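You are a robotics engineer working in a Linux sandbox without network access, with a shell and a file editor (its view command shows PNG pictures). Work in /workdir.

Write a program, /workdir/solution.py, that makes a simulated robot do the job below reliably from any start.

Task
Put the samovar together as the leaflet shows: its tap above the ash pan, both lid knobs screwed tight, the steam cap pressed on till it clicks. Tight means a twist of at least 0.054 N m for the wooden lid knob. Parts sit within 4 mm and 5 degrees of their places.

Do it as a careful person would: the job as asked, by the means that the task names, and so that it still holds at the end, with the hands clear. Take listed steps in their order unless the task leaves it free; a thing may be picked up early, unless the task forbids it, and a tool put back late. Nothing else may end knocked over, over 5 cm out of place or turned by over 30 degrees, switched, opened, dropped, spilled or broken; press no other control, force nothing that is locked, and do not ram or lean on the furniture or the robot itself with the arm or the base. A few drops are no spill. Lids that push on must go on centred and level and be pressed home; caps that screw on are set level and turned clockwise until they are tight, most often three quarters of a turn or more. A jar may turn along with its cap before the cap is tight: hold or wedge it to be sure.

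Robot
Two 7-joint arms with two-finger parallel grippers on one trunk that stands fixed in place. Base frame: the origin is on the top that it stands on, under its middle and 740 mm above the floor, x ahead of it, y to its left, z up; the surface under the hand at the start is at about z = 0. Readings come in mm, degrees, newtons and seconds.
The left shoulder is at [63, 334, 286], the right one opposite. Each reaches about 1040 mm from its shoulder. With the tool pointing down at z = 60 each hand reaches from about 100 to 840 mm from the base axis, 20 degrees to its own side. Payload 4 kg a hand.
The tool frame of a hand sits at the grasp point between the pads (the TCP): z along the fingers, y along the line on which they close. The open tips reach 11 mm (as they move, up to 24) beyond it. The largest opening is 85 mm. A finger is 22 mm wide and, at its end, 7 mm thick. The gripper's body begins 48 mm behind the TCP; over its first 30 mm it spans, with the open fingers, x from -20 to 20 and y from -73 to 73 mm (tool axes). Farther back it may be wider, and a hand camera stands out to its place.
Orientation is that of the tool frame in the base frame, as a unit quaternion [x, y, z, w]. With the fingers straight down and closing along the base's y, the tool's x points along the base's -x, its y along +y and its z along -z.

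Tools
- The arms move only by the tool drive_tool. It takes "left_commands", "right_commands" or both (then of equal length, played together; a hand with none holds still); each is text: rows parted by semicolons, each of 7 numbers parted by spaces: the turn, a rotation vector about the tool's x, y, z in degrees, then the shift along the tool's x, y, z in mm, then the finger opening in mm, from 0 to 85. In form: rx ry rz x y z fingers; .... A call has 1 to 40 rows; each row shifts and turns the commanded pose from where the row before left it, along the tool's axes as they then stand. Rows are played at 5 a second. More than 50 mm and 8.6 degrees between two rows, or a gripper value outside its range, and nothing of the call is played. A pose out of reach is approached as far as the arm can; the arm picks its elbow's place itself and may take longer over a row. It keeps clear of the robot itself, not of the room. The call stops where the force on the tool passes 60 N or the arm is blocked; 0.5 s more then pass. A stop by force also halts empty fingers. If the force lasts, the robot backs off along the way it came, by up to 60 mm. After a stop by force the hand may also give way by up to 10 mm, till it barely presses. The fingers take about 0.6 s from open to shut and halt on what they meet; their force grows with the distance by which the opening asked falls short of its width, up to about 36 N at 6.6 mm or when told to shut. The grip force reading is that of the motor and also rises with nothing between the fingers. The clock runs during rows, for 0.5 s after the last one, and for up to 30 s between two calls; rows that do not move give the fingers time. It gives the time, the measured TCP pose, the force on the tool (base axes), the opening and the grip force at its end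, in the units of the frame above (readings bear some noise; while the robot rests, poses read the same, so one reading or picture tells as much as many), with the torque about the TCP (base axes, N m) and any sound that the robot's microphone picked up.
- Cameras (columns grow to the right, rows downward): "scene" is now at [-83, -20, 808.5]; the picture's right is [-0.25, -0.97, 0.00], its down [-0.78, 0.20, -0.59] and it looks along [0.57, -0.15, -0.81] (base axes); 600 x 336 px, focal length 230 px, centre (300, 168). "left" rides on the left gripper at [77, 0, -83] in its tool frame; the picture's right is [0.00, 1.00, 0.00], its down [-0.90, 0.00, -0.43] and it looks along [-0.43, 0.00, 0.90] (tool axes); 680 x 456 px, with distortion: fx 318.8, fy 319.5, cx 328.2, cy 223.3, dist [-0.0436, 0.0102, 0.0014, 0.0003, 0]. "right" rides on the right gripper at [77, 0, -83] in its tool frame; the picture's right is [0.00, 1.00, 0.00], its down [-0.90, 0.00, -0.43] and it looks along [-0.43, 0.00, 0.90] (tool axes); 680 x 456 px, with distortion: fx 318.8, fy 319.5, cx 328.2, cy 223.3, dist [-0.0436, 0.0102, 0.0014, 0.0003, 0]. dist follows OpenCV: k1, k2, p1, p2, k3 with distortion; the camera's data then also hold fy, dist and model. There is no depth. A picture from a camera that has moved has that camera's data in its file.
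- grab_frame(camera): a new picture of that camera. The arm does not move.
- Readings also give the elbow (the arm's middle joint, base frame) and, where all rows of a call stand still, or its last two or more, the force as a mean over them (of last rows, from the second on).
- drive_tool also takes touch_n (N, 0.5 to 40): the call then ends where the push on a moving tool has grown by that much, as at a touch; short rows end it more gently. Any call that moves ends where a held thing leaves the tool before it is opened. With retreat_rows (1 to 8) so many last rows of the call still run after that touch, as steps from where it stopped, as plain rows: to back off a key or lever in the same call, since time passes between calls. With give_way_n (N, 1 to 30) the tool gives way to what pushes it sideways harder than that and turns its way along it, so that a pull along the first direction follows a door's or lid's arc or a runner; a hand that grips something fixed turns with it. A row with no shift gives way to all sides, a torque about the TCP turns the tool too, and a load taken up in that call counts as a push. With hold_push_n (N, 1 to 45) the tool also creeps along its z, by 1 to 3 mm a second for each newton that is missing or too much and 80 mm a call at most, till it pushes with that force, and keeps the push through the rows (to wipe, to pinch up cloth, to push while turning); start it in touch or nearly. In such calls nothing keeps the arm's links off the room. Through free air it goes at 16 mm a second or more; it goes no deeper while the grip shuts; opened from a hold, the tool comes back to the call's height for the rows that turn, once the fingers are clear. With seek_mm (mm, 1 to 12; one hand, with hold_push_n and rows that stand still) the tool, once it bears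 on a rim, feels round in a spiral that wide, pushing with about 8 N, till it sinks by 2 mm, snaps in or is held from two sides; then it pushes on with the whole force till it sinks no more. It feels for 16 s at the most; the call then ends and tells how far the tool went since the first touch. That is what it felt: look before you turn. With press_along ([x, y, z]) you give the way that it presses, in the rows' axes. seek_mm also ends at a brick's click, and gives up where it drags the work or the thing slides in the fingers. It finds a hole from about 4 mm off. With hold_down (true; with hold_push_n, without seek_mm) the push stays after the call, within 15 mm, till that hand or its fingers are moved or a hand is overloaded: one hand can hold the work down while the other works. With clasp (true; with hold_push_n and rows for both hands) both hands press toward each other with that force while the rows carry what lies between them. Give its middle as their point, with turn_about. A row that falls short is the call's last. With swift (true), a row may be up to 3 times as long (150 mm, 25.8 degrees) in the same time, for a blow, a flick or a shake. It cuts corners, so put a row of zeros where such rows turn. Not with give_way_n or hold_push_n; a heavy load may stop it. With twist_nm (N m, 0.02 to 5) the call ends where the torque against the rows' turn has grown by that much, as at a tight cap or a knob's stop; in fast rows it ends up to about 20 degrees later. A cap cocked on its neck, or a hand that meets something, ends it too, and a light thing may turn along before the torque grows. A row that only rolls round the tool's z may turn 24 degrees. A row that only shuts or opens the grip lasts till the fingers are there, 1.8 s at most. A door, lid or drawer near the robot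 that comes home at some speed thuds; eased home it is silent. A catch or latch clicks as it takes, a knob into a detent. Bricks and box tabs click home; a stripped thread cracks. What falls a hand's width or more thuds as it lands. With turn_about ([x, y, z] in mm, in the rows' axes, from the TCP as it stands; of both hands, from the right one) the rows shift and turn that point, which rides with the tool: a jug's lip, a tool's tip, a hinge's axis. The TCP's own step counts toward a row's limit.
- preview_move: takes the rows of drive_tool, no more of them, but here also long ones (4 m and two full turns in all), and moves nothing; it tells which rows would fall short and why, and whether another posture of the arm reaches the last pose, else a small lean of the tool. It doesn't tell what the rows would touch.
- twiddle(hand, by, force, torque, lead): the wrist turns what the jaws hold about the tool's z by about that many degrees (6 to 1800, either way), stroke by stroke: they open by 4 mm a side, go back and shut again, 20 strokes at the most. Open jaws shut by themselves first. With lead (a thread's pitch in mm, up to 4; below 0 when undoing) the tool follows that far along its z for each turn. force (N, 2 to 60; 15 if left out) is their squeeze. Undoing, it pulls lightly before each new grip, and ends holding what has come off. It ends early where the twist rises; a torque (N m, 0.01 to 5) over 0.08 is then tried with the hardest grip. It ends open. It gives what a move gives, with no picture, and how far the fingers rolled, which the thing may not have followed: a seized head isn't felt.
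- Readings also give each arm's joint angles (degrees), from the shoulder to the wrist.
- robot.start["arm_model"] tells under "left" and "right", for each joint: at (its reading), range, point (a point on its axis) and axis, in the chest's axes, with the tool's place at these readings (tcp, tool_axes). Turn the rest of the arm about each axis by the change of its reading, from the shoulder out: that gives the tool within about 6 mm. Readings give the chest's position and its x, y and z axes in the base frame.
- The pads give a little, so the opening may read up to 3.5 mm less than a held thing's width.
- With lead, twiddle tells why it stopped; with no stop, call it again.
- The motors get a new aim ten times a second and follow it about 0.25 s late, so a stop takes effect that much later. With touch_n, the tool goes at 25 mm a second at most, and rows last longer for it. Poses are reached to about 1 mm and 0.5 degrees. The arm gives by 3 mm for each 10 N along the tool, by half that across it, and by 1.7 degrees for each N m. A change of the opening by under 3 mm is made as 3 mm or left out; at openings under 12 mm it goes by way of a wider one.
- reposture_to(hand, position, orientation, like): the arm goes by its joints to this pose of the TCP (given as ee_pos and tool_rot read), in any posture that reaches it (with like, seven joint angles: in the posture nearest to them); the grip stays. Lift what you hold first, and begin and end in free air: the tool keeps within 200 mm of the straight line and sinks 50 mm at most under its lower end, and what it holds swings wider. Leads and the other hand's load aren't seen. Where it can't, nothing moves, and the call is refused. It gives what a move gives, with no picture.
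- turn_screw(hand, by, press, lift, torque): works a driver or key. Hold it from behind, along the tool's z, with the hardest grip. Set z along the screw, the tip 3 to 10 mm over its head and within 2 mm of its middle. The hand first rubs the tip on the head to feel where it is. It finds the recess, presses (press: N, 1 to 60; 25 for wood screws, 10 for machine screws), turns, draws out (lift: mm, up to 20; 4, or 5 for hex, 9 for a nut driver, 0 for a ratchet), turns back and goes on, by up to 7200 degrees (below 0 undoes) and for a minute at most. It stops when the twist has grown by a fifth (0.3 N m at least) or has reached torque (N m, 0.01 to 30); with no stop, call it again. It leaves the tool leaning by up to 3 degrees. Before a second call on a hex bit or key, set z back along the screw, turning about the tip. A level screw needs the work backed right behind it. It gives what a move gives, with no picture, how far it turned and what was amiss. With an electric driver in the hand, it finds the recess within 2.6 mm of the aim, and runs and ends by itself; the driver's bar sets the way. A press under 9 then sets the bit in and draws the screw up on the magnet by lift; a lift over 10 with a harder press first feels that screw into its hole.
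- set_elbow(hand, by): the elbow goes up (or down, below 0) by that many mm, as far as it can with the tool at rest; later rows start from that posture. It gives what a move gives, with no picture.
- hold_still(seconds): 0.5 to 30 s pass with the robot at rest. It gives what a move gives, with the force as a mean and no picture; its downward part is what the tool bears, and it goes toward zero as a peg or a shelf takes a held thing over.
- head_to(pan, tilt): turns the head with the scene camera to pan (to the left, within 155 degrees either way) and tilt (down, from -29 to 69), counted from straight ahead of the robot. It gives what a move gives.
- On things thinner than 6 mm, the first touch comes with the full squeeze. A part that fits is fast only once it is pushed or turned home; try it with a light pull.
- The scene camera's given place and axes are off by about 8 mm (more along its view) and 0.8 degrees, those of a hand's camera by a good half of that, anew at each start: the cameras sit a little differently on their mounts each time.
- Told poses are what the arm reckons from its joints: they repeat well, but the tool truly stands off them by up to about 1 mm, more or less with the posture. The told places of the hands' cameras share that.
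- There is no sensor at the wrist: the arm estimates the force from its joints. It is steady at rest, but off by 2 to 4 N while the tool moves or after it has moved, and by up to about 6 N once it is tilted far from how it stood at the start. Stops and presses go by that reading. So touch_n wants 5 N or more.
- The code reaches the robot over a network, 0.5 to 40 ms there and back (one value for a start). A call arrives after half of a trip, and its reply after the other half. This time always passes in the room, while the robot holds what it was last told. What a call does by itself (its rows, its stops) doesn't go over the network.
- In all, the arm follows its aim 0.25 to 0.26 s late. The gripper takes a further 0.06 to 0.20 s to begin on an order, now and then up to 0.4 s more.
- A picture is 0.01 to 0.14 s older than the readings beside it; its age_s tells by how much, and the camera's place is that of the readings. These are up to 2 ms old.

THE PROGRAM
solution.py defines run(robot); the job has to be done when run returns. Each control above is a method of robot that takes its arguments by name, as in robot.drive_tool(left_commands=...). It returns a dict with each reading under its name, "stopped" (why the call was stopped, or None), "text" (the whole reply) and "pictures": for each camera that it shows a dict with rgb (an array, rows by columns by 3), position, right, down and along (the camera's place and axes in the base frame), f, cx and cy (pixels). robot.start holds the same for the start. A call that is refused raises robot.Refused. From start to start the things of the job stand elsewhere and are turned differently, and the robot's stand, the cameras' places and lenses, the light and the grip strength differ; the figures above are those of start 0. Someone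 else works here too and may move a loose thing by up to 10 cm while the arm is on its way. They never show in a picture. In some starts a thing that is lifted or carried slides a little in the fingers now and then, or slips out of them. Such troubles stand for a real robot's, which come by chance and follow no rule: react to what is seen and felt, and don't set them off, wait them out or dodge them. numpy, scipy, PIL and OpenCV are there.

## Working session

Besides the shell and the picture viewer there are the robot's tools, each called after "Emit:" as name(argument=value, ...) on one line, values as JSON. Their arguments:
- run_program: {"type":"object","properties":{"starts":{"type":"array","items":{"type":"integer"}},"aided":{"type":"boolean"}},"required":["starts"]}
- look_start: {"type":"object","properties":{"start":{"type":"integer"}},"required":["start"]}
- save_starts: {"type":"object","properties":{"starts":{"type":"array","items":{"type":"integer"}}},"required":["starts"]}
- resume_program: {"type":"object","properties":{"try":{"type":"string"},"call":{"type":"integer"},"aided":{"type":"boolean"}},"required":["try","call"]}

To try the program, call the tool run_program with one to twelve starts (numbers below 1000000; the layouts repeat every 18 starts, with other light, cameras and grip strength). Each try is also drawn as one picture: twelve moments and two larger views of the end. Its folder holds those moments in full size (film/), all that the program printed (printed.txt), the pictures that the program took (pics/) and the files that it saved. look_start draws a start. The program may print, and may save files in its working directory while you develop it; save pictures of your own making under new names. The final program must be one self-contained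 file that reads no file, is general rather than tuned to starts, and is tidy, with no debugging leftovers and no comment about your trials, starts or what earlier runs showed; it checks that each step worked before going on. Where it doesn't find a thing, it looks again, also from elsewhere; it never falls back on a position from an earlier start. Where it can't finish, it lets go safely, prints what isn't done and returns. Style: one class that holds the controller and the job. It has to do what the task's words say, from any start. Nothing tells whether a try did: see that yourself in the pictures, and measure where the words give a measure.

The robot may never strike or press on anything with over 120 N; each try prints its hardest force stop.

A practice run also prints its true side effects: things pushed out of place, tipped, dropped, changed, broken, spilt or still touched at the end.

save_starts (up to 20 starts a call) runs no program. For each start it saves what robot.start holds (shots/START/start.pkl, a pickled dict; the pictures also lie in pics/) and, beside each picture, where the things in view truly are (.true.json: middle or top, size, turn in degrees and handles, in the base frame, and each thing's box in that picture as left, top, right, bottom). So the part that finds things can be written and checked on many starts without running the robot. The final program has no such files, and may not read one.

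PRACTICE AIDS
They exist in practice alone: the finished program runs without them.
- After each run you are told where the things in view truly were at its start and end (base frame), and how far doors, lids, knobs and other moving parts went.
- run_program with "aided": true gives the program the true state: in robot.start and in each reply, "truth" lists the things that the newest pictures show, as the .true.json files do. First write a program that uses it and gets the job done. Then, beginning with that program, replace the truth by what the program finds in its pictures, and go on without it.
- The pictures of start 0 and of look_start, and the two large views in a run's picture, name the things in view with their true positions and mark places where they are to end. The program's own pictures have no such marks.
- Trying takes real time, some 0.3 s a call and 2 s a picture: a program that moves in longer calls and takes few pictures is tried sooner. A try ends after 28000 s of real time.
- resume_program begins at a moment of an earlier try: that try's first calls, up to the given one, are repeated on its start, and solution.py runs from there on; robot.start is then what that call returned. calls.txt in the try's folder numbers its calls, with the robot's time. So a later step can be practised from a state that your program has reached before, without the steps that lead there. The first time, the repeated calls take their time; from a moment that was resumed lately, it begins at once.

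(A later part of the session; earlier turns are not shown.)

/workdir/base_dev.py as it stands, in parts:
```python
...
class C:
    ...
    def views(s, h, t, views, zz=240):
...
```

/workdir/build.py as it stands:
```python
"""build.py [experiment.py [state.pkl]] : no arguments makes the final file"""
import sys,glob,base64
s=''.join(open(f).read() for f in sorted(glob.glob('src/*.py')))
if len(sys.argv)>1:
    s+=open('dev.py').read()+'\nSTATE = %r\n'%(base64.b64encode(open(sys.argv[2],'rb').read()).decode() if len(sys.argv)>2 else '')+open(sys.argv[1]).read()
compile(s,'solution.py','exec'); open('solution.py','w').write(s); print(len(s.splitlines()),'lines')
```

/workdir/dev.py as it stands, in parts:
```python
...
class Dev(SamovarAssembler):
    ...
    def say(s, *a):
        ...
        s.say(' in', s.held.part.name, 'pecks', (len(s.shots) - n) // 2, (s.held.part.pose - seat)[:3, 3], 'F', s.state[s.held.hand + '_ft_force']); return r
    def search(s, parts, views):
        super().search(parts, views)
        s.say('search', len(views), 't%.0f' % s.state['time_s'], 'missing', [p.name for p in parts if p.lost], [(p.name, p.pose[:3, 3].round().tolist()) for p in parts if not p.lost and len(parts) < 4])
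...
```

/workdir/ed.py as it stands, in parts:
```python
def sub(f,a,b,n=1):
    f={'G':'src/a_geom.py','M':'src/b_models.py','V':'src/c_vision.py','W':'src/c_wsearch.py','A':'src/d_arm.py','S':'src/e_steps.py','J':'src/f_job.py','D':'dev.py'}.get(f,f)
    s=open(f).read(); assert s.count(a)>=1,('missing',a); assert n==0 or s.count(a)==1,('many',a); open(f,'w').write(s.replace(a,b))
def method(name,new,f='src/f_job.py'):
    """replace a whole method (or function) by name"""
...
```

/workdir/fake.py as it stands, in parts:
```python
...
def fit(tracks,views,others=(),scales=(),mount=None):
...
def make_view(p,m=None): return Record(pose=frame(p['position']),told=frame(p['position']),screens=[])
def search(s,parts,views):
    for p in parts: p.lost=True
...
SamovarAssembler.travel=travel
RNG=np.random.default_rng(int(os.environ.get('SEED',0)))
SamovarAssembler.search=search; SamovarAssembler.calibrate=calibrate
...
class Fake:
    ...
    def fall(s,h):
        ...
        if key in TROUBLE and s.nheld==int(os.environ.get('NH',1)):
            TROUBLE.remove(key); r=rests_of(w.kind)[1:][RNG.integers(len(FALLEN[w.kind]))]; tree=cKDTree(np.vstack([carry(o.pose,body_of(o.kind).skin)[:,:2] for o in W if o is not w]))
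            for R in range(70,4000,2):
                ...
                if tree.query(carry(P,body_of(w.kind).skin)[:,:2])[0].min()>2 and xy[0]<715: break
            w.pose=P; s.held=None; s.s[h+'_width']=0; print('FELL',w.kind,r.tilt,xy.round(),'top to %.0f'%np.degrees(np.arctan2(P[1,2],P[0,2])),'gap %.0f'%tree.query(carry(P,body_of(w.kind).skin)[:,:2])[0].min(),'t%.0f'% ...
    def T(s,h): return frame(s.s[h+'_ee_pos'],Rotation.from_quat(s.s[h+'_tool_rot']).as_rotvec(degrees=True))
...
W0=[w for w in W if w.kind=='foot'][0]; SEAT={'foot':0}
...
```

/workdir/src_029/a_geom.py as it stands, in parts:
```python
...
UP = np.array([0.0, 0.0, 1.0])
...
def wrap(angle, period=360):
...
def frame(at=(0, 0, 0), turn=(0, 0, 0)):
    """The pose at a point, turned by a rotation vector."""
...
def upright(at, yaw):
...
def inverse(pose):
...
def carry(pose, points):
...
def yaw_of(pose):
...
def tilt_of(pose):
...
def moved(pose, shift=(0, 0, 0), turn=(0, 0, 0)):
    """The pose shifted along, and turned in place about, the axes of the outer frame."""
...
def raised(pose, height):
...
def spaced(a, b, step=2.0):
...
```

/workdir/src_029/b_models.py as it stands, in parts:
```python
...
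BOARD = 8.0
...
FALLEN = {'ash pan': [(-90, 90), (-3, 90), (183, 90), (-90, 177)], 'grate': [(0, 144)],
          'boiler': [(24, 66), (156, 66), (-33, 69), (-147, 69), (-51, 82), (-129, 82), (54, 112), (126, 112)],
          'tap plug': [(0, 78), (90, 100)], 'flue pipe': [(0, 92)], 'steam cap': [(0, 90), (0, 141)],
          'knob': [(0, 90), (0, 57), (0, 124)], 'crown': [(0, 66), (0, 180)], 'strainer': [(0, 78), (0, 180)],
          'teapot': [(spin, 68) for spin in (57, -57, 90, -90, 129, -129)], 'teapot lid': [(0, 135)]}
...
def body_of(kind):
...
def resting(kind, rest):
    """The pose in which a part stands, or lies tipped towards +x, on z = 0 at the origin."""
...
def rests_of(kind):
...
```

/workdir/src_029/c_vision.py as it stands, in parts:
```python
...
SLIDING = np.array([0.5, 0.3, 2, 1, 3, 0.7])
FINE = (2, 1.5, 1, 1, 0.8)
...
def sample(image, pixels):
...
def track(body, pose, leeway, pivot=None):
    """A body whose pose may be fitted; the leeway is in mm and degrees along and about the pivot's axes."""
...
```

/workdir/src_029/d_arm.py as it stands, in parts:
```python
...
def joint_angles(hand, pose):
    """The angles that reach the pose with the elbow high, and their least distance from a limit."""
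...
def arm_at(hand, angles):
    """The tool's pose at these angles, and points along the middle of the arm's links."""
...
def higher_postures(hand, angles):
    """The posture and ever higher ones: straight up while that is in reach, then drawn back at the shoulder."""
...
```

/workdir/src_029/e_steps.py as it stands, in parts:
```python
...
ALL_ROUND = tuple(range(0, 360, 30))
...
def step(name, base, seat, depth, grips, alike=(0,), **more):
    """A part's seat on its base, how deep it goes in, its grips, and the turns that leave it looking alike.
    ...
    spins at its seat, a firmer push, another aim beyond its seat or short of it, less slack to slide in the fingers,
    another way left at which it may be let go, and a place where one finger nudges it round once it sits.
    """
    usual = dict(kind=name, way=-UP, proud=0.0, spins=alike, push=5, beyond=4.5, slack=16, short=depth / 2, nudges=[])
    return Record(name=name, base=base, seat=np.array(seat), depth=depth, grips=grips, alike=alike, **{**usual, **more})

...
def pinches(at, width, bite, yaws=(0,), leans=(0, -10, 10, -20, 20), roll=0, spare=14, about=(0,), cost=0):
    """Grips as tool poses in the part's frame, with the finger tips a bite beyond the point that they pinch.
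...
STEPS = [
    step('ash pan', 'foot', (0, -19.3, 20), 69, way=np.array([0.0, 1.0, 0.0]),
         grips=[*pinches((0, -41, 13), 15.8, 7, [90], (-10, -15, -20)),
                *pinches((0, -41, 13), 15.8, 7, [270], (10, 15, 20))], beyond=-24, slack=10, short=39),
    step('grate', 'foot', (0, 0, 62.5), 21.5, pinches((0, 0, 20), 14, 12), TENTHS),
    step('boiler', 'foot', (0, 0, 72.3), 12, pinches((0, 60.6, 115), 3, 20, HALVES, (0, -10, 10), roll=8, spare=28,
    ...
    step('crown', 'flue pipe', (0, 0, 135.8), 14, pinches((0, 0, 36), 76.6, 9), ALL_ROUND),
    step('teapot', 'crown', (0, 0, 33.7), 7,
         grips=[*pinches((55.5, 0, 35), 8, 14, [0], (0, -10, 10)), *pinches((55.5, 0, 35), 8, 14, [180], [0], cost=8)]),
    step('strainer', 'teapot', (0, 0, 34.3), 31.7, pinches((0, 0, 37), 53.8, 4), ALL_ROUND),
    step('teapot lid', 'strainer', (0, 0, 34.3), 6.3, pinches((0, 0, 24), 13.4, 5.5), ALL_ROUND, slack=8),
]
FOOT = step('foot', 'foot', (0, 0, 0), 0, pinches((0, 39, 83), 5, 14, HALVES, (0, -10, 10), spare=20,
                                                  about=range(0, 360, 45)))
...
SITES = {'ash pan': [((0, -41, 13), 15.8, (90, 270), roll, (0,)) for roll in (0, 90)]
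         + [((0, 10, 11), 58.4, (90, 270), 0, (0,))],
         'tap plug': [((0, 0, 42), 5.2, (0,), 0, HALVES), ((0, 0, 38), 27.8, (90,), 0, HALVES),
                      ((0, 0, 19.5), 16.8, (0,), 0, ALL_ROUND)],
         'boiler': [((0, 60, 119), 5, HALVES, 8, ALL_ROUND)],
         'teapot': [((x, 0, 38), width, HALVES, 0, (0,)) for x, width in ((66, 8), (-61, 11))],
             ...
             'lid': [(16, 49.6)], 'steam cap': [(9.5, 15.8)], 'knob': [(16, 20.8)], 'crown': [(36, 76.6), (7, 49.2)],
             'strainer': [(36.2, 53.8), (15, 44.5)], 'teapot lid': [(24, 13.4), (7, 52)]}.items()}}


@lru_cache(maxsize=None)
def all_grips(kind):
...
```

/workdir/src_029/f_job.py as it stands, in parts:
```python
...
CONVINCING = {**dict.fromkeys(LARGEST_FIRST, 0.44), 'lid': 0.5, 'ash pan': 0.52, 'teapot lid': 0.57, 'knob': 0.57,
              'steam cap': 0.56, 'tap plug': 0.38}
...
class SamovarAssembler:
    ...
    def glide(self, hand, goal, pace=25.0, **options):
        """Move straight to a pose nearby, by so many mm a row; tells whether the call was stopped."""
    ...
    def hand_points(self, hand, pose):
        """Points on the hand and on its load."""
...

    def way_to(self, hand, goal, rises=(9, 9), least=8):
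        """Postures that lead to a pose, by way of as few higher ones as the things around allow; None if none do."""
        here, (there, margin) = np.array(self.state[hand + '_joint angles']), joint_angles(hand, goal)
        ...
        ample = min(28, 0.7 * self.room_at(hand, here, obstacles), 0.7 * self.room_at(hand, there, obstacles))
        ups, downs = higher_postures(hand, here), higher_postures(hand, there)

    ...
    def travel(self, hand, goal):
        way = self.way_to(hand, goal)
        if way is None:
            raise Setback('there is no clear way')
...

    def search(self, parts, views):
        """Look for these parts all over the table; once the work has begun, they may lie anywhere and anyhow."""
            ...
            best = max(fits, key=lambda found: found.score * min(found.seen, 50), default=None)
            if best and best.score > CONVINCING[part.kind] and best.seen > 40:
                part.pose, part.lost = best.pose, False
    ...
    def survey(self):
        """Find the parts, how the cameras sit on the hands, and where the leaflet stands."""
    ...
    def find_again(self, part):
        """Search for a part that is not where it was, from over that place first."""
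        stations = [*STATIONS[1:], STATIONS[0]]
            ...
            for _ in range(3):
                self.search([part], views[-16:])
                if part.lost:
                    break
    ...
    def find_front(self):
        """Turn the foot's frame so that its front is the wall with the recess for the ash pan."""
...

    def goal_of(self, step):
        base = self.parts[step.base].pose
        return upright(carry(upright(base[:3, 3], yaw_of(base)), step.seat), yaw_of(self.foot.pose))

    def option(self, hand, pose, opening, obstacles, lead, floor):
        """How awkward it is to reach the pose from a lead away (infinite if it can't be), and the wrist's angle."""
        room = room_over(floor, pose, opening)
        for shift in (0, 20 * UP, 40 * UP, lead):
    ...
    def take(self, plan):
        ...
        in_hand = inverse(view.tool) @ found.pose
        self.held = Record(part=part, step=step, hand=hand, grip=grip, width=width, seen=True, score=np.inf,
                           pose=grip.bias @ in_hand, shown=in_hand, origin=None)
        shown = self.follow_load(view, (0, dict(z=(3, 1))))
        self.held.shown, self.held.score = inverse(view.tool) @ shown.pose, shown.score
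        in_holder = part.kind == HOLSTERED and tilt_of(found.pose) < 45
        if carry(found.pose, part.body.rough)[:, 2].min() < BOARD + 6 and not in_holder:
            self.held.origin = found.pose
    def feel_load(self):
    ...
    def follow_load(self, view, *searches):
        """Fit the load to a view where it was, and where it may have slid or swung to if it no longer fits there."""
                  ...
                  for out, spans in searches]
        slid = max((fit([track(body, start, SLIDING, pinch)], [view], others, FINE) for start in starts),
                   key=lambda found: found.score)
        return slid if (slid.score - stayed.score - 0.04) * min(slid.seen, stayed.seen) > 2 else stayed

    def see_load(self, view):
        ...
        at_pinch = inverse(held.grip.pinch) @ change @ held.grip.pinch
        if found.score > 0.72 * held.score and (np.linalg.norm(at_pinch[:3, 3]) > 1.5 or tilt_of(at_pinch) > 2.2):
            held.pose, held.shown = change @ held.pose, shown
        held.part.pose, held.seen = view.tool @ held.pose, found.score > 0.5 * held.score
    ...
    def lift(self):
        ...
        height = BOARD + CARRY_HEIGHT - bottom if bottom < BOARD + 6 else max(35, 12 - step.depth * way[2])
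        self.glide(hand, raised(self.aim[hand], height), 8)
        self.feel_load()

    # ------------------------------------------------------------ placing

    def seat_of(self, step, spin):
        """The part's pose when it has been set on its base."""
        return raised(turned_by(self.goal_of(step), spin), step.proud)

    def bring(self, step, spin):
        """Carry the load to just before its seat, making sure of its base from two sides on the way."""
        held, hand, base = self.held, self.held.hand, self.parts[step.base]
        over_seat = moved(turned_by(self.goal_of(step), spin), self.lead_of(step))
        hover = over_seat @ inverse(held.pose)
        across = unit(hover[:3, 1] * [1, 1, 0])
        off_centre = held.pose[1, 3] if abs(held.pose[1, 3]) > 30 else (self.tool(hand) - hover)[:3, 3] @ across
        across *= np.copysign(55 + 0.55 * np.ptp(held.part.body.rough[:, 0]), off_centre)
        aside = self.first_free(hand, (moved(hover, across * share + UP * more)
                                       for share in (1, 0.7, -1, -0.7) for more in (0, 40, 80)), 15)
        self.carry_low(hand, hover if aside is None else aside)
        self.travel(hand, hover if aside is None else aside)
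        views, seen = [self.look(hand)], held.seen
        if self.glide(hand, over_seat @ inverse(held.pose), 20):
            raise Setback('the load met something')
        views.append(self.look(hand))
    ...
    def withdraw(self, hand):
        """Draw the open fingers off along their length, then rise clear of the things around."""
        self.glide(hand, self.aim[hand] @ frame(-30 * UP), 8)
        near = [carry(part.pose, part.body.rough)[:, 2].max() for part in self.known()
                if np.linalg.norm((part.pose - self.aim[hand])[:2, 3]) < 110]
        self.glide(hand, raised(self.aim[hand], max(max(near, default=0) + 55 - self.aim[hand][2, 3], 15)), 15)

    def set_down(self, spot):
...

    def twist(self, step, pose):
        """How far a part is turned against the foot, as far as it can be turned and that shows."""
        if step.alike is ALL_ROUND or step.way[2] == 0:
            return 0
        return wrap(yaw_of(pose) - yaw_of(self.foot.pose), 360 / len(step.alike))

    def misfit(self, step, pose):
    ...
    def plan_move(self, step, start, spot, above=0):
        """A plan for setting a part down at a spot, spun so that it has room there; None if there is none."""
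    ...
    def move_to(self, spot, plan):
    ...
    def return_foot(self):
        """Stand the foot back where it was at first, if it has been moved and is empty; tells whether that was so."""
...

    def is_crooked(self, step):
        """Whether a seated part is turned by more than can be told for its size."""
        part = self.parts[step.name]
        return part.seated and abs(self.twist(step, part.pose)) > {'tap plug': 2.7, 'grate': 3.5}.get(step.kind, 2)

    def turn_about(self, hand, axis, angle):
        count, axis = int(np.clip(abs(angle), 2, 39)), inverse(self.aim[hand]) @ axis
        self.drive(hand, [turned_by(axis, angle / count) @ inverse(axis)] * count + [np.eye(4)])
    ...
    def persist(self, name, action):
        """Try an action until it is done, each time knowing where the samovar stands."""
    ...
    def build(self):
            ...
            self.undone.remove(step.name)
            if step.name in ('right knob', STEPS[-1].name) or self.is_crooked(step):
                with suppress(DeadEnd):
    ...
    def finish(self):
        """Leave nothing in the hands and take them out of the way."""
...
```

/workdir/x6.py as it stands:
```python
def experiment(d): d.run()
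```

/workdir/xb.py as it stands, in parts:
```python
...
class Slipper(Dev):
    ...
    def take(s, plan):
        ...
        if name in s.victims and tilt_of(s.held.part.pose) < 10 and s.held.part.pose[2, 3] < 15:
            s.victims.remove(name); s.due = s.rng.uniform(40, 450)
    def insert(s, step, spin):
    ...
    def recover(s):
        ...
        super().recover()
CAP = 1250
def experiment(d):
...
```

View /workdir/pics/a.png

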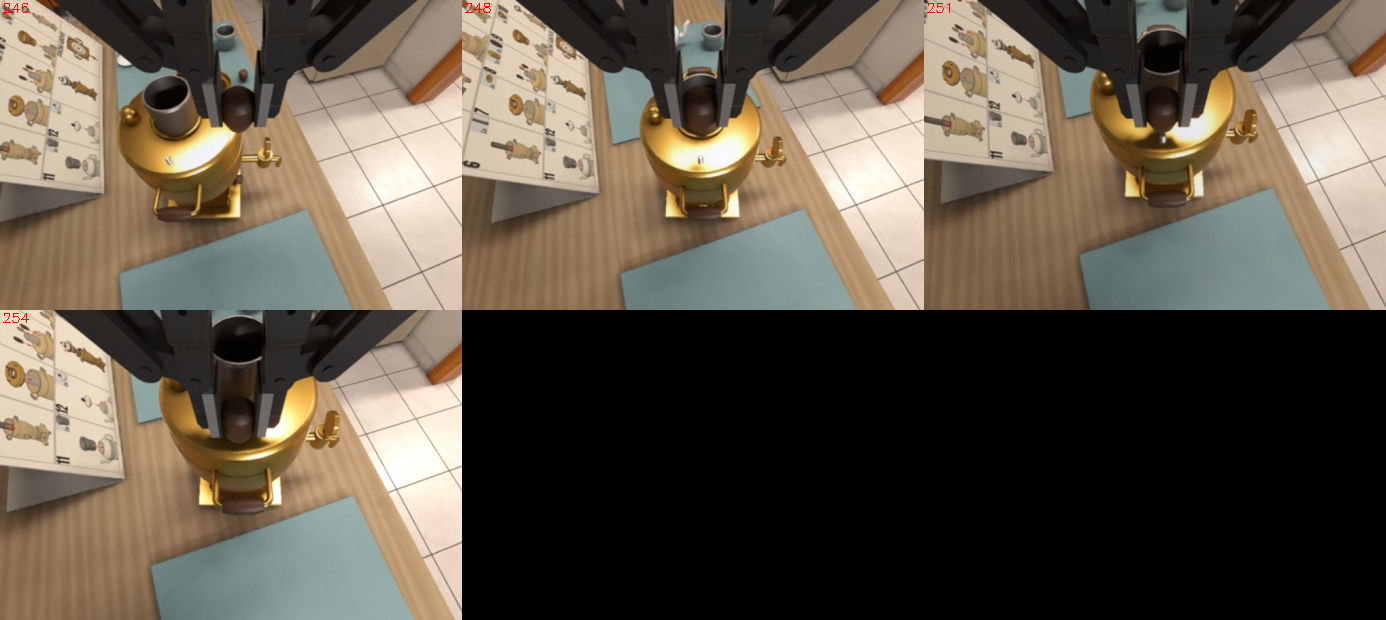

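```bash
cd /workdir && cat > /tmp/e17.py <<'EOF'
from ed import *
# --- a false slide can be taken back, and small loads need better evidence
sub('J', '''        self.held = Record(part=part, step=step, hand=hand, grip=grip, width=width, seen=True, score=np.inf,
                           pose=grip.bias @ in_hand, shown=in_hand, origin=None)
        shown = self.follow_load(view, (0, dict(z=(3, 1))))
        self.held.shown, self.held.score = inverse(view.tool) @ shown.pose, shown.score
''', '''        self.held = Record(part=part, step=step, hand=hand, grip=grip, width=width, seen=True, score=np.inf,
                           pose=grip.bias @ in_hand, shown=in_hand, first=in_hand, origin=None)
        shown = self.follow_load(view, (0, dict(z=(3, 1))))
        self.held.shown = self.held.first = inverse(view.tool) @ shown.pose
        self.held.score = shown.score
''')
sub('J', '''        slid = max((fit([track(body, start, SLIDING, pinch)], [view], others, FINE) for start in starts),
                   key=lambda found: found.score)
''', '''        slid = max((fit([track(body, start, SLIDING, pinch)], [view], others, FINE)
                    for start in (*starts, view.tool @ held.first)), key=lambda found: found.score)
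''')
sub('J', '''        if found.score > 0.72 * held.score and (np.linalg.norm(at_pinch[:3, 3]) > 1.5 or tilt_of(at_pinch) > 2.2):
''', '''        credible = found.score > (0.72 if found.seen > 100 else 0.85) * held.score
        if credible and (np.linalg.norm(at_pinch[:3, 3]) > 1.5 or tilt_of(at_pinch) > 2.2):
''')
# --- out from under an overhang
sub('J', '''        self.glide(hand, raised(self.aim[hand], height), 8)
        self.feel_load()
''', '''        self.glide(hand, raised(self.aim[hand], height), 8)
        self.feel_load()
        if bottom < BOARD + 6:
            self.sidestep(hand)

    def sidestep(self, hand):
        """Bring the load out sideways from under whatever keeps it from going straight up."""
        obstacles, points = self.obstacles(), self.hand_points(hand, self.aim[hand])

        def room(start, end):
            return min(obstacles.query(points + shift, distance_upper_bound=20)[0].min()
                       for shift in spaced(start, end + 1e-3, 6))

        here = np.zeros(3)
        least = min(0.7 * room(here, here), 8)
        shifts = (far * upright(here, yaw)[:3, 0] for far in (15, 30, 50, 75, 110) for yaw in range(0, 360, 20))
        if room(here, 250 * UP) < min(1.2 * least, 9):
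            for shift in shifts:
                if (room(shift, shift + 250 * UP) > 12 and room(here, shift) >= least
                        and joint_angles(hand, moved(self.aim[hand], shift))[1] > 4):
                    self.held.origin = None
                    self.glide(hand, moved(self.aim[hand], shift), 6, touch_n=8)
                    return self.feel_load()
''')
# --- a dim part may be found at a second look
sub('J', '''    def search(self, parts, views):''', '''    def search(self, parts, views, bar=1.0):''')
sub('J', '''best.score > CONVINCING[part.kind] and best.seen > 40''', '''best.score > bar * CONVINCING[part.kind] and best.seen > 40''')
sub('J', '''        """Search for a part that is not where it was, from over that place first."""''',
 '''        """Search for a part that is not where it was, from over that place first, then also for fainter signs of it."""''')
sub('J', '''                self.search([part], views[-16:])
''', '''                self.search([part], views[-16:], 1 if len(views) < 12 or part.seated else 0.8)
''')
# --- goals between base and foot
method('goal_of', '''    def goal_of(self, step):
        """Where a part belongs: on its base, and halfway true to the foot as far as it has play there."""
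        base, foot = self.parts[step.base].pose, self.foot.pose
        spot = carry(upright(base[:3, 3], yaw_of(base)), step.seat)
        spot[:2] += np.clip((foot[:2, 3] - spot[:2]) / 2, -step.play, step.play)
        return upright(spot, yaw_of(foot) + yaw_of(inverse(foot) @ base) / 2 * (step.base == 'boiler'))
''')
method('twist', '''    def twist(self, step, pose):
        """How far a part is turned on its seat, as far as it can be turned and that shows."""
        if step.alike is ALL_ROUND or step.way[2] == 0:
            return 0
        return wrap(yaw_of(pose) - yaw_of(self.goal_of(step)), 360 / len(step.alike))
''')
method('is_crooked', '''    def is_crooked(self, step):
        """Whether a seated part is turned so far, against its base or the foot, that it has to be turned back."""
        part = self.parts[step.name]
        twist = abs(self.twist(step, part.pose)) if part.seated else 0
        skew = abs(yaw_of(inverse(self.foot.pose) @ self.goal_of(step)))
        return twist > max((2.8 if step.kind == 'tap plug' else 3.4) - skew, 1.5)
''')
sub('J', '''            if step.name in ('right knob', STEPS[-1].name) or self.is_crooked(step):''',
 '''            if step.name in ('right knob', STEPS[-1].name) or step.name == 'grate' and self.is_crooked(step):''')
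sub('S', '''    another way left at which it may be let go, and a place where one finger nudges it round once it sits.
    """
    usual = dict(kind=name, way=-UP, proud=0.0, spins=alike, push=5, beyond=4.5, slack=16, short=depth / 2, nudges=[])
''', '''    another way left at which it may be let go, play on its seat, and a place where one finger nudges it round.
    """
    usual = dict(kind=name, way=-UP, proud=0.0, spins=alike, push=5, beyond=4.5, slack=16, short=depth / 2, play=0,
                 nudges=[])
''')
sub('S', '''    step('teapot', 'crown', (0, 0, 33.7), 7,
''', '''    step('teapot', 'crown', (0, 0, 33.7), 7, play=0.8,
''')
sub('S', '''pinches((0, 0, 37), 53.8, 4), ALL_ROUND),''', '''pinches((0, 0, 37), 53.8, 4), ALL_ROUND, play=0.6),''')
sub('S', '''ALL_ROUND, slack=8),''', '''ALL_ROUND, slack=8, play=0.8),''')
EOF
PYTHONPATH=. python /tmp/e17.py && sed -i 's/def search(s, parts, views):/def search(s, parts, views, bar=1.0):/; s/super().search(parts, views)/super().search(parts, views, bar)/' dev.py && sed -i 's/^def search(s,parts,views):/def search(s,parts,views,bar=1):/' fake.py && grep -n "def spaced" -A5 src/a_geom.py && grep -n "def yaw_of" -A3 src/a_geom.py && python build.py x6.py && python fake.py 0 quiet && python fake.py 5 quiet
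```

```text
96:def spaced(a, b, step=2.0):
97-    count = max(1, int(round(np.linalg.norm(b - a) / step)))
98-    return a + (b - a) * ((np.arange(count) + 0.5) / count)[:, None]
99-
100-
101-def edge_rows(points, tangent, first, second, crease):
52:def yaw_of(pose):
53-    return np.degrees(np.arctan2(pose[1, 0] - pose[0, 1], pose[0, 0] + pose[1, 1]))
54-
55-
2185 lines
The samovar is assembled.
0 sim 866 {'drive': 358, 'roll': 82, 'reposture': 188, 'twiddle': 238} cpu 18
   nudge 8.1
The samovar is assembled.
5 sim 891 {'drive': 363, 'roll': 92, 'reposture': 198, 'twiddle': 238} cpu 17
```

```bash
cd /workdir && python - <<'EOF'
s=open('fake.py').read()
s=s.replace("""r=rests_of(w.kind)[1:][RNG.integers(len(FALLEN[w.kind]))]; tree=""","""NEAR=os.environ.get('NEAR'); rs=rests_of(w.kind)[0 if NEAR else 1:]; r=rs[RNG.integers(len(rs))]; tree=""")
s=s.replace("""            w.pose=P; s.held=None; s.s[h+'_width']=0; print('FELL'""","""            if NEAR:
                tree=cKDTree(np.vstack([carry(o.pose,body_of(o.kind).skin) for o in W if o is not w])); ft=cKDTree(carry(W0.pose,body_of('foot').skin))
                while 1:
                    xy=W0.pose[:2,3]+RNG.uniform(-170,170,2); P=upright((*xy,0),RNG.uniform(0,360))@resting(w.kind,r); pts=carry(P,body_of(w.kind).skin[::3])
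                    if np.abs(carry(inverse(W0.pose),pts)[:,:2]).max(1).min()>62 and tree.query(pts)[0].min()>2 and ft.query(pts)[0].min()<float(NEAR): break
                print('  local',carry(inverse(W0.pose),[*xy,0])[:2].round(),end=' ')
            w.pose=P; s.held=None; s.s[h+'_width']=0; print('FELL'""")
open('fake.py','w').write(s)
EOF
cat ff.sh; nproc; for k in lid knob crown steam_cap; do (n=$k; [ $k = knob ] && n=left_knob; NEAR=25 ONLY=$n REP=12 timeout 560 python fake.py 0 quiet > /tmp/near_$k.txt 2>&1 &) ; done; sleep 200; tail -n1 /tmp/near_*.txt
```

```text
#!/bin/bash
# ff.sh START REP kind... : fall tests in the fake
st=$1; rep=$2; shift; shift
for k in "$@"; do ONLY=$k REP=$rep timeout ${TMO:-250} python -u fake.py $st quiet 2>&1; done | grep -v "slipped\|examine v" | tr '\n' ' ' | sed 's/FELL/\nFELL/g; s/  */ /g; s/is where no hand can take it//g; s/Setback with the//g' | sed 's/salvage \(.\)[a-z]* cost \([0-9]*\) gc [0-9]*/\1\2/g' | cut -c1-${W:-200}; echo
2
==> /tmp/near_crown.txt <==
0 sim 98 {'drive': 16, 'roll': 47, 'reposture': 35} cpu 6

==> /tmp/near_knob.txt <==
0 sim 96 {'drive': 15, 'roll': 47, 'reposture': 34} cpu 5

==> /tmp/near_lid.txt <==
0 sim 100 {'drive': 17, 'roll': 47, 'reposture': 36} cpu 6

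==> /tmp/near_steam_cap.txt <==
0 sim 98 {'drive': 13, 'roll': 47, 'reposture': 38} cpu 6
```

```bash
cd /workdir && cat > nn.sh <<'EOF'
#!/bin/bash
for f in "$@"; do grep -v "slipped\|examine v\|sim \| end " $f | tr '\n' ' ' | sed 's/local/\nlocal/g; s/  */ /g; s/is where no hand can take it//g; s/Setback with the//g; s/top to [-0-9]*//g; s/FELL//g' | sed 's/salvage \(.\)[a-z]* cost \([0-9]*\) gc [0-9]*/\1\2/g' | grep "DEAD\|RESULT\|NOWAY" | cut -c1-${W:-210}; done
EOF
chmod +x nn.sh; ./nn.sh /tmp/near_*.txt
```

```text
(no output)
```

```bash
cd /workdir && cat /tmp/near_lid.txt | cut -c1-200 | head -20
```

```text
  local [ 39. 132.] Traceback (most recent call last):
  File "<string>", line 2178, in run
  File "/workdir/fake.py", line 178, in experiment
  File "<string>", line 2144, in persist
  File "<string>", line 2026, in persist
  File "<string>", line 2140, in logged
  File "<string>", line 1945, in put_on
  File "<string>", line 1923, in assemble
  File "<string>", line 1652, in bring
  File "<string>", line 1066, in glide
  File "<string>", line 1047, in drive
  File "<string>", line 2082, in call
  File "/workdir/fake.py", line 123, in drive_tool
  File "/workdir/fake.py", line 90, in put
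  File "/workdir/fake.py", line 105, in fall
  File "scipy/spatial/_ckdtree.pyx", line 787, in scipy.spatial._ckdtree.cKDTree.query
  File "scipy/spatial/_ckdtree.pyx", line 1619, in scipy.spatial._ckdtree.num_points
ValueError: x must consist of vectors of length 3 but has shape (3240, 2)

0 sim 100 {'drive': 17, 'roll': 47, 'reposture': 36} cpu 6
```

```bash
cd /workdir && python - <<'EOF'
s=open('fake.py').read()
s=s.replace("tree=cKDTree(np.vstack([carry(o.pose,body_of(o.kind).skin) for o in W if o is not w])); ft=","t3=cKDTree(np.vstack([carry(o.pose,body_of(o.kind).skin) for o in W if o is not w])); ft=").replace("and tree.query(pts)[0].min()>2 and ft","and t3.query(pts)[0].min()>2 and ft")
open('fake.py','w').write(s)
EOF
cat > near.sh <<'EOF'
#!/bin/bash
# near.sh START GAP REP name...
st=$1; gap=$2; rep=$3; shift; shift; shift; rm -f /tmp/near_*.txt
printf '%s\n' "$@" | xargs -P2 -I{} sh -c "NEAR=$gap ONLY={} REP=$rep timeout 270 python -u fake.py $st quiet > /tmp/near_{}.txt 2>&1"; ./nn.sh /tmp/near_*.txt
EOF
chmod +x near.sh; time ./near.sh 0 25 12 lid left_knob crown steam_cap
```

```text
local [ 27. -112.]  crown 66 [ 616. -202.]  gap 0 t96 -> DEAD the crown  t43 cpu8 
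local [ -15. -122.]  crown 66 [ 602. -243.]  gap 0 t96 -> DEAD the crown  t44 cpu8 
local [109. -8.]  crown 66 [570. -77.]  gap 0 t98 l25 -> ok t123 cpu5 RESULT crown 10 12 
local [81. -9.]  knob 57 [ 557. -101.]  gap 0 t96 -> DEAD the left knob  t52 cpu8 
local [ 52. -97.]  knob 124 [ 616. -172.]  gap 23 t91 -> DEAD the left knob  t47 cpu6 
local [-90. 77.]  knob 124 [ 393. -201.]  gap 21 t96 r22 NOWAY reach_for right m16 [-20. 18. 0. 123. -36. 54. -48.] [ 14. 28. -21. 128. 46. 28. 74.] room 40 12 ups [40, 40, 40, 40, 40, 40, 40, 40, 40] downs [12
local [ -26. -135.]  lid 0 [ 607. -258.]  gap 0 t100 -> DEAD the lid  t65 cpu3 
local [ 24. 126.]  lid 0 [412. -78.]  gap 3 t98 -> DEAD the lid  t43 cpu3 
local [ 32. -136.]  lid 0 [ 638. -210.]  gap 0 t100 -> DEAD the lid  t65 cpu3 
local [-112. -96.]  lid 0 [ 527. -311.]  gap 2 t97 -> ok t98 cpu2 RESULT lid 9 12 
local [81. -9.]  steam cap 90 [ 557. -101.]  gap 0 t98 -> DEAD the steam cap  t47 cpu6 
local [ 50. -72.]  steam cap 141 [ 594. -161.]  gap 3 t93 -> DEAD the steam cap  t43 cpu11 
local [ 93. -10.]  steam cap 90 [564. -92.]  gap 0 t90 -> DEAD the steam cap  t44 cpu5 
local [-89. 54.]  steam cap 90 [ 413. -212.]  gap 21 t98 -> DEAD the steam cap  t60 cpu5 
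local [ 68. -88.]  steam cap 90 [ 617. -154.]  gap 18 t93 -> DEAD the steam cap  t44 cpu5 
local [-33. 90.]  steam cap 90 [ 412. -145.]  gap 22 t98 -> DEAD the steam cap  t50 cpu5 RESULT steam cap 6 12 
real	4m30.045s
user	7m53.000s
sys	0m0.382s
```

```bash
cd /workdir && cat > /tmp/e18.py <<'EOF'
from ed import *
sub('S', '''             'strainer': [(36.2, 53.8), (15, 44.5)], 'teapot lid': [(24, 13.4), (7, 52)]}.items()}}
''', '''             'strainer': [(36.2, 53.8), (15, 44.5)], 'teapot lid': [(24, 13.4), (7, 52)]}.items()}}
for short, length in (('steam cap', 17.3), ('knob', 25.6), ('crown', 40.7), ('strainer', 40.6)):
    SITES[short].append(((0, 0, length / 2), length, (0,), 90, (0,)))
''')
EOF
PYTHONPATH=. python /tmp/e18.py && python build.py x6.py && time ./near.sh 0 25 12 left_knob steam_cap
```

```text
2187 lines
local [81. -9.]  knob 57 [ 557. -101.]  gap 0 t96 -> DEAD the left knob  t52 cpu9 
local [ 52. -97.]  knob 124 [ 616. -172.]  gap 23 t91 -> DEAD the left knob  t47 cpu6 
local [-90. 77.]  knob 124 [ 393. -201.]  gap 21 t96 r22 NOWAY reach_for right m16 [-20. 18. 0. 123. -36. 54. -48.] [ 14. 28. -21. 128. 46. 28. 74.] room 40 12 ups [40, 40, 40, 40, 40, 40, 40, 40, 40] downs [12
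local [81. -9.]  steam cap 90 [ 557. -101.]  gap 0 t98 -> DEAD the steam cap  t47 cpu8 
local [ 50. -72.]  steam cap 141 [ 594. -161.]  gap 3 t93 -> DEAD the steam cap  t43 cpu11 
local [ 93. -10.]  steam cap 90 [564. -92.]  gap 0 t90 -> DEAD the steam cap  t44 cpu7 
local [-89. 54.]  steam cap 90 [ 413. -212.]  gap 21 t98 r19 NOWAY reach_for right m6 [-22. 22. 0. 119. -37. 54. -49.] [ -5. 33. 0. 139. -100. 27. -16.] room 40 17 ups [40, 40, 40, 40, 40, 40, 40, 40, 40] downs
local [-33. 90.]  steam cap 90 [ 412. -145.]  gap 22 t98 r21 l17 -> ok t175 cpu7 RESULT steam cap 8 12 
real	4m30.045s
user	7m4.777s
sys	0m0.194s
```

```bash
cd /workdir && tail -12 /tmp/near_left_knob.txt | cut -c1-330; grep -A8 "89. *54" /tmp/near_steam_cap.txt | cut -c1-330
```

```text
   NOWAY reach_for right m16 [-20.  18.   0. 123. -36.  54. -48.] [ 14.  28. -21. 128.  46.  28.  74.] room 40 12 ups [40, 40, 40, 40, 40, 40, 40, 40, 40] downs [12, 9, 18, 40, 40, 40, 40, 40, 40] z [174, 234, 294, 354, 414, 451, 479, 500, 512] [72, 132, 192, 252, 312, 372, 432, 492, 552]
Setback with the left knob: there is no clear way.
    salvage right cost 277 gc 1
   NOWAY reach_for right m16 [-20.  18.   0. 123. -36.  54. -48.] [ 14.  28. -21. 128.  46.  28.  74.] room 40 12 ups [40, 40, 40, 40, 40, 40, 40, 40, 40] downs [12, 9, 18, 40, 40, 40, 40, 40, 40] z [174, 234, 294, 354, 414, 451, 479, 500, 512] [72, 132, 192, 252, 312, 372, 432, 492, 552]
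Setback with the left knob: there is no clear way.
    salvage right cost 1045 gc 1
   NOWAY reach_for right m16 [-20.  18.   0. 123. -36.  54. -48.] [ 14.  28. -21. 128.  46.  28.  74.] room 40 12 ups [40, 40, 40, 40, 40, 40, 40, 40, 40] downs [12, 9, 18, 40, 40, 40, 40, 40, 40] z [174, 234, 294, 354, 414, 451, 479, 500, 512] [72, 132, 192, 252, 312, 372, 432, 492, 552]
Setback with the left knob: there is no clear way.
    salvage right cost 4117 gc 1
   NOWAY reach_for right m16 [-20.  18.   0. 123. -36.  54. -48.] [ 14.  28. -21. 128.  46.  28.  74.] room 40 12 ups [40, 40, 40, 40, 40, 40, 40, 40, 40] downs [12, 9, 18, 40, 40, 40, 40, 40, 40] z [174, 234, 294, 354, 414, 451, 479, 500, 512] [72, 132, 192, 252, 312, 372, 432, 492, 552]
Setback with the left knob: there is no clear way.
    salvage right cost 16405 gc 1
  local [-89.  54.] FELL steam cap 90 [ 413. -212.] top to 150 gap 21 t98
Setback with the steam cap: it slipped out of the fingers.
    salvage right cost 19 gc 5
   NOWAY reach_for right m6 [-22.  22.   0. 119. -37.  54. -49.] [  -5.   33.    0.  139. -100.   27.  -16.] room 40 17 ups [40, 40, 40, 40, 40, 40, 40, 40, 40] downs [17, 11, 2, 40, 40, 40, 40, 40, 40] z [163, 223, 283, 343, 403, 463, 501, 531, 553] [61, 121, 181, 241, 301, 361, 421, 481, 541]
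Setback with the steam cap: there is no clear way.
    salvage right cost 22 gc 5
   NOWAY reach_for right m6 [-22.  22.   0. 119. -37.  54. -49.] [  -5.   33.    0.  139. -100.   27.  -16.] room 40 17 ups [40, 40, 40, 40, 40, 40, 40, 40, 40] downs [17, 11, 2, 40, 40, 40, 40, 40, 40] z [163, 223, 283, 343, 403, 463, 501, 531, 553] [61, 121, 181, 241, 301, 361, 421, 481, 541]
Setback with the steam cap: there is no clear way.
    salvage right cost 34 gc 5
```

```bash
cd /workdir && cat > /tmp/e19.py <<'EOF'
from ed import *
import re
s=open('src/f_job.py').read()
a=s.index("        if bottom < BOARD + 6:\n            self.sidestep(hand)"); b=s.index("    # ------------------------------------------------------------ placing")
open('src/f_job.py','w').write(s[:a]+'\n'+s[b:])
sub('S', """for short, length in (('steam cap', 17.3), ('knob', 25.6), ('crown', 40.7), ('strainer', 40.6)):
    SITES[short].append(((0, 0, length / 2), length, (0,), 90, (0,)))
""", """SITES['steam cap'].append(((0, 0, 8.7), 17.3, (0,), 90, (0,)))
SITES['knob'].append(((0, 0, 12.8), 25.6, (0,), 90, (0,)))
""")
sub('J', '''    def way_to(self, hand, goal, rises=(9, 9), least=8):
''', '''    def sidestep(self, hand, pose, least):
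        """The nearest pose on the same level from which the hand and its load can go straight up with that much room."""
        obstacles, points = self.obstacles(), self.hand_points(hand, pose)

        def room(start, end):
            return min(obstacles.query(points + shift, distance_upper_bound=20)[0].min()
                       for shift in spaced(start, end, 6))

        least = min(least, 0.7 * room(0 * UP, UP))
        if room(0 * UP, 250 * UP) < least:
            for far, yaw in product((15, 30, 50, 75, 110), range(0, 360, 20)):
                shift = far * upright((0, 0, 0), yaw)[:3, 0]
                if (room(0 * UP, shift) >= least and room(shift, shift + 250 * UP) > 12
                        and joint_angles(hand, moved(pose, shift))[1] > 4):
                    return moved(pose, shift)
        return pose

    def postures_out(self, hand, angles):
        """The posture and ever higher ones, after a step to the side if something overhangs it."""
        pose = arm_at(hand, angles)[0]
        aside = self.sidestep(hand, pose, 10)
        postures = higher_postures(hand, angles)
        return postures if aside is pose else [postures[0], *higher_postures(hand, joint_angles(hand, aside)[0])]

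    def way_to(self, hand, goal, rises=(9, 9), least=8, climb=higher_postures):
''')
sub('J', "ups, downs = higher_postures(hand, here), higher_postures(hand, there)", "ups, downs = climb(hand, here), climb(hand, there)")
sub('J', '''        way = self.way_to(hand, goal)
        if way is None:''', '''        way = self.way_to(hand, goal) or self.way_to(hand, goal, climb=self.postures_out)
        if way is None:''')
sub('J', '''        self.glide(hand, self.aim[hand] @ frame(-30 * UP), 8)
        near = ''', '''        self.glide(hand, self.aim[hand] @ frame(-30 * UP), 8)
        aside = self.sidestep(hand, self.aim[hand], 3)
        if aside is not self.aim[hand]:
            self.glide(hand, aside, 6, touch_n=8)
        near = ''')
EOF
PYTHONPATH=. python /tmp/e19.py && python build.py x6.py && python - <<'EOF'
s=open('fake.py').read()
if 'SIDESTEP' not in s:
    s=s.replace("RNG=np.random.default_rng(int(os","_ss=SamovarAssembler.sidestep\ndef sidestep(s,h,p,l):\n    r=_ss(s,h,p,l)\n    if r is not p: print('   SIDESTEP',l,(r-p)[:2,3].round())\n    return r\nSamovarAssembler.sidestep=sidestep\nRNG=np.random.default_rng(int(os")
    open('fake.py','w').write(s)
EOF
python fake.py 0 quiet; python fake.py 5 quiet;  time ./near.sh 0 25 12 left_knob steam_cap; grep -c SIDESTEP /tmp/near_*.txt
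```

```text
2193 lines
The samovar is assembled.
0 sim 866 {'drive': 358, 'roll': 82, 'reposture': 188, 'twiddle': 238} cpu 17
   nudge 8.1
The samovar is assembled.
5 sim 891 {'drive': 363, 'roll': 92, 'reposture': 198, 'twiddle': 238} cpu 17
local [81. -9.]  knob 57 [ 557. -101.]  gap 0 t96 -> DEAD the left knob  t52 cpu9 
local [ 52. -97.]  knob 124 [ 616. -172.]  gap 23 t91 -> DEAD the left knob  t47 cpu6 
local [-90. 77.]  knob 124 [ 393. -201.]  gap 21 t96 r22 NOWAY reach_for right m16 [-20. 18. 0. 123. -36. 54. -48.] [ 14. 28. -21. 128. 46. 28. 74.] room 40 12 ups [40, 40, 40, 40, 40, 40, 40, 40, 40] downs [12
local [81. -9.]  steam cap 90 [ 557. -101.]  gap 0 t98 -> DEAD the steam cap  t47 cpu8 
local [ 50. -72.]  steam cap 141 [ 594. -161.]  gap 3 t93 -> DEAD the steam cap  t43 cpu10 
local [ 93. -10.]  steam cap 90 [564. -92.]  gap 0 t90 -> DEAD the steam cap  t44 cpu7 
local [-33. 90.]  steam cap 90 [ 412. -145.]  gap 22 t98 r21 l17 -> ok t173 cpu7 RESULT steam cap 9 12 
/tmp/near_left_knob.txt:0
/tmp/near_steam_cap.txt:2
real	4m30.040s
user	5m58.429s
sys	0m0.184s
```

```bash
cd /workdir && cat > /tmp/e20.py <<'EOF'
from ed import *
sub('J', '''        least = min(least, 0.7 * room(0 * UP, UP))
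        if room(0 * UP, 250 * UP) < least:
            for far''', '''        if room(0 * UP, 250 * UP) < least:
            least = min(least, 0.8 * room(0 * UP, UP))
            for far''')
sub('J', "room(shift, shift + 250 * UP) > 12", "room(shift, shift + 250 * UP) > 15")
sub('J', "aside = self.sidestep(hand, pose, 10)", "aside = self.sidestep(hand, pose, 14)")
sub('J', "aside = self.sidestep(hand, self.aim[hand], 3)", "aside = self.sidestep(hand, self.aim[hand], 2.5)")
EOF
PYTHONPATH=. python /tmp/e20.py && python build.py x6.py && python fake.py 0 quiet; time ./near.sh 0 25 12 left_knob lid; grep -c SIDESTEP /tmp/near_*.txt
```

```text
2193 lines
The samovar is assembled.
0 sim 866 {'drive': 358, 'roll': 82, 'reposture': 188, 'twiddle': 238} cpu 16
local [81. -9.]  knob 57 [ 557. -101.]  gap 0 t96 -> DEAD the left knob  t52 cpu9 
local [ 52. -97.]  knob 124 [ 616. -172.]  gap 23 t91 -> DEAD the left knob  t47 cpu6 
local [ 46. -84.]  knob 57 [ 602. -170.]  gap 9 t94 -> DEAD the left knob  t33 cpu8 
local [83. 17.]  knob 57 [535. -86.]  gap 0 t94 -> DEAD the left knob  t41 cpu7 
local [ 83. -64.]  knob 57 [ 604. -129.]  gap 9 t94 r12 -> ok t243 cpu2 RESULT left knob 8 12 
local [ -26. -135.]  lid 0 [ 607. -258.]  gap 0 t100 -> DEAD the lid  t65 cpu3 
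local [ 24. 126.]  lid 0 [412. -78.]  gap 3 t98 -> DEAD the lid  t43 cpu3 
local [ 32. -136.]  lid 0 [ 638. -210.]  gap 0 t100 -> DEAD the lid  t65 cpu3 
local [-112. -96.]  lid 0 [ 527. -311.]  gap 2 t97 -> ok t98 cpu2 RESULT lid 9 12 
/tmp/near_left_knob.txt:1
/tmp/near_lid.txt:0
real	1m30.761s
user	2m3.364s
sys	0m0.247s
```

```bash
cd /workdir && python - <<'EOF'
s=open('xb.py').read()
a=s.index('CAP = 1250')
s=s[:a]+'''CAP = 1300
def experiment(d):
    d.__class__ = Slipper
    d.survey(); d.rng = rng = random.Random(int(d.foot.pose[0, 3] * 1000)); role = rng.random() < 0.67; names = [st.name for st in STEPS]
    d.victims = (rng.sample(names[:4], 1) + rng.sample(names[4:7], 2) + rng.sample(names[9:], 2)) if role else rng.sample(names[7:9], 1) + rng.sample(names[9:], 1)
    d.say('ROLE', role, d.victims); print('role', role, d.victims)
    def foot_test():
        spot = moved(d.foot.pose, (95, 0, 0)); plan = d.plan_move(FOOT, d.foot.pose, spot)
        if plan: d.move_to(spot, plan); print('foot returned', d.return_foot())
    try:
        if not role:
            try: d.find_front(); foot_test()
            except Setback as e: print('foot test', e); d.recover()
        for step in STEPS:
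            if role and step.kind == 'knob' or not d.parts[step.base].seated: continue
            if d.state['time_s'] > CAP: raise TimeUp
            try:
                d.persist(step.name, partial(d.put_on, step)); d.undone.remove(step.name)
                if step.name in ('right knob', STEPS[-1].name): d.persist('alignment', d.square_up)
            except DeadEnd as e:
                d.say('DEADEND', e); print('DEADEND', e)
    except TimeUp: print('time up')
    d.finish(); print('undone', d.undone)
'''
open('xb.py','w').write(s.replace("s.rng.uniform(40, 450)","s.rng.uniform(30, 400)"))
EOF
python build.py xb.py && cp -r src src_030
```

```text
2255 lines
```

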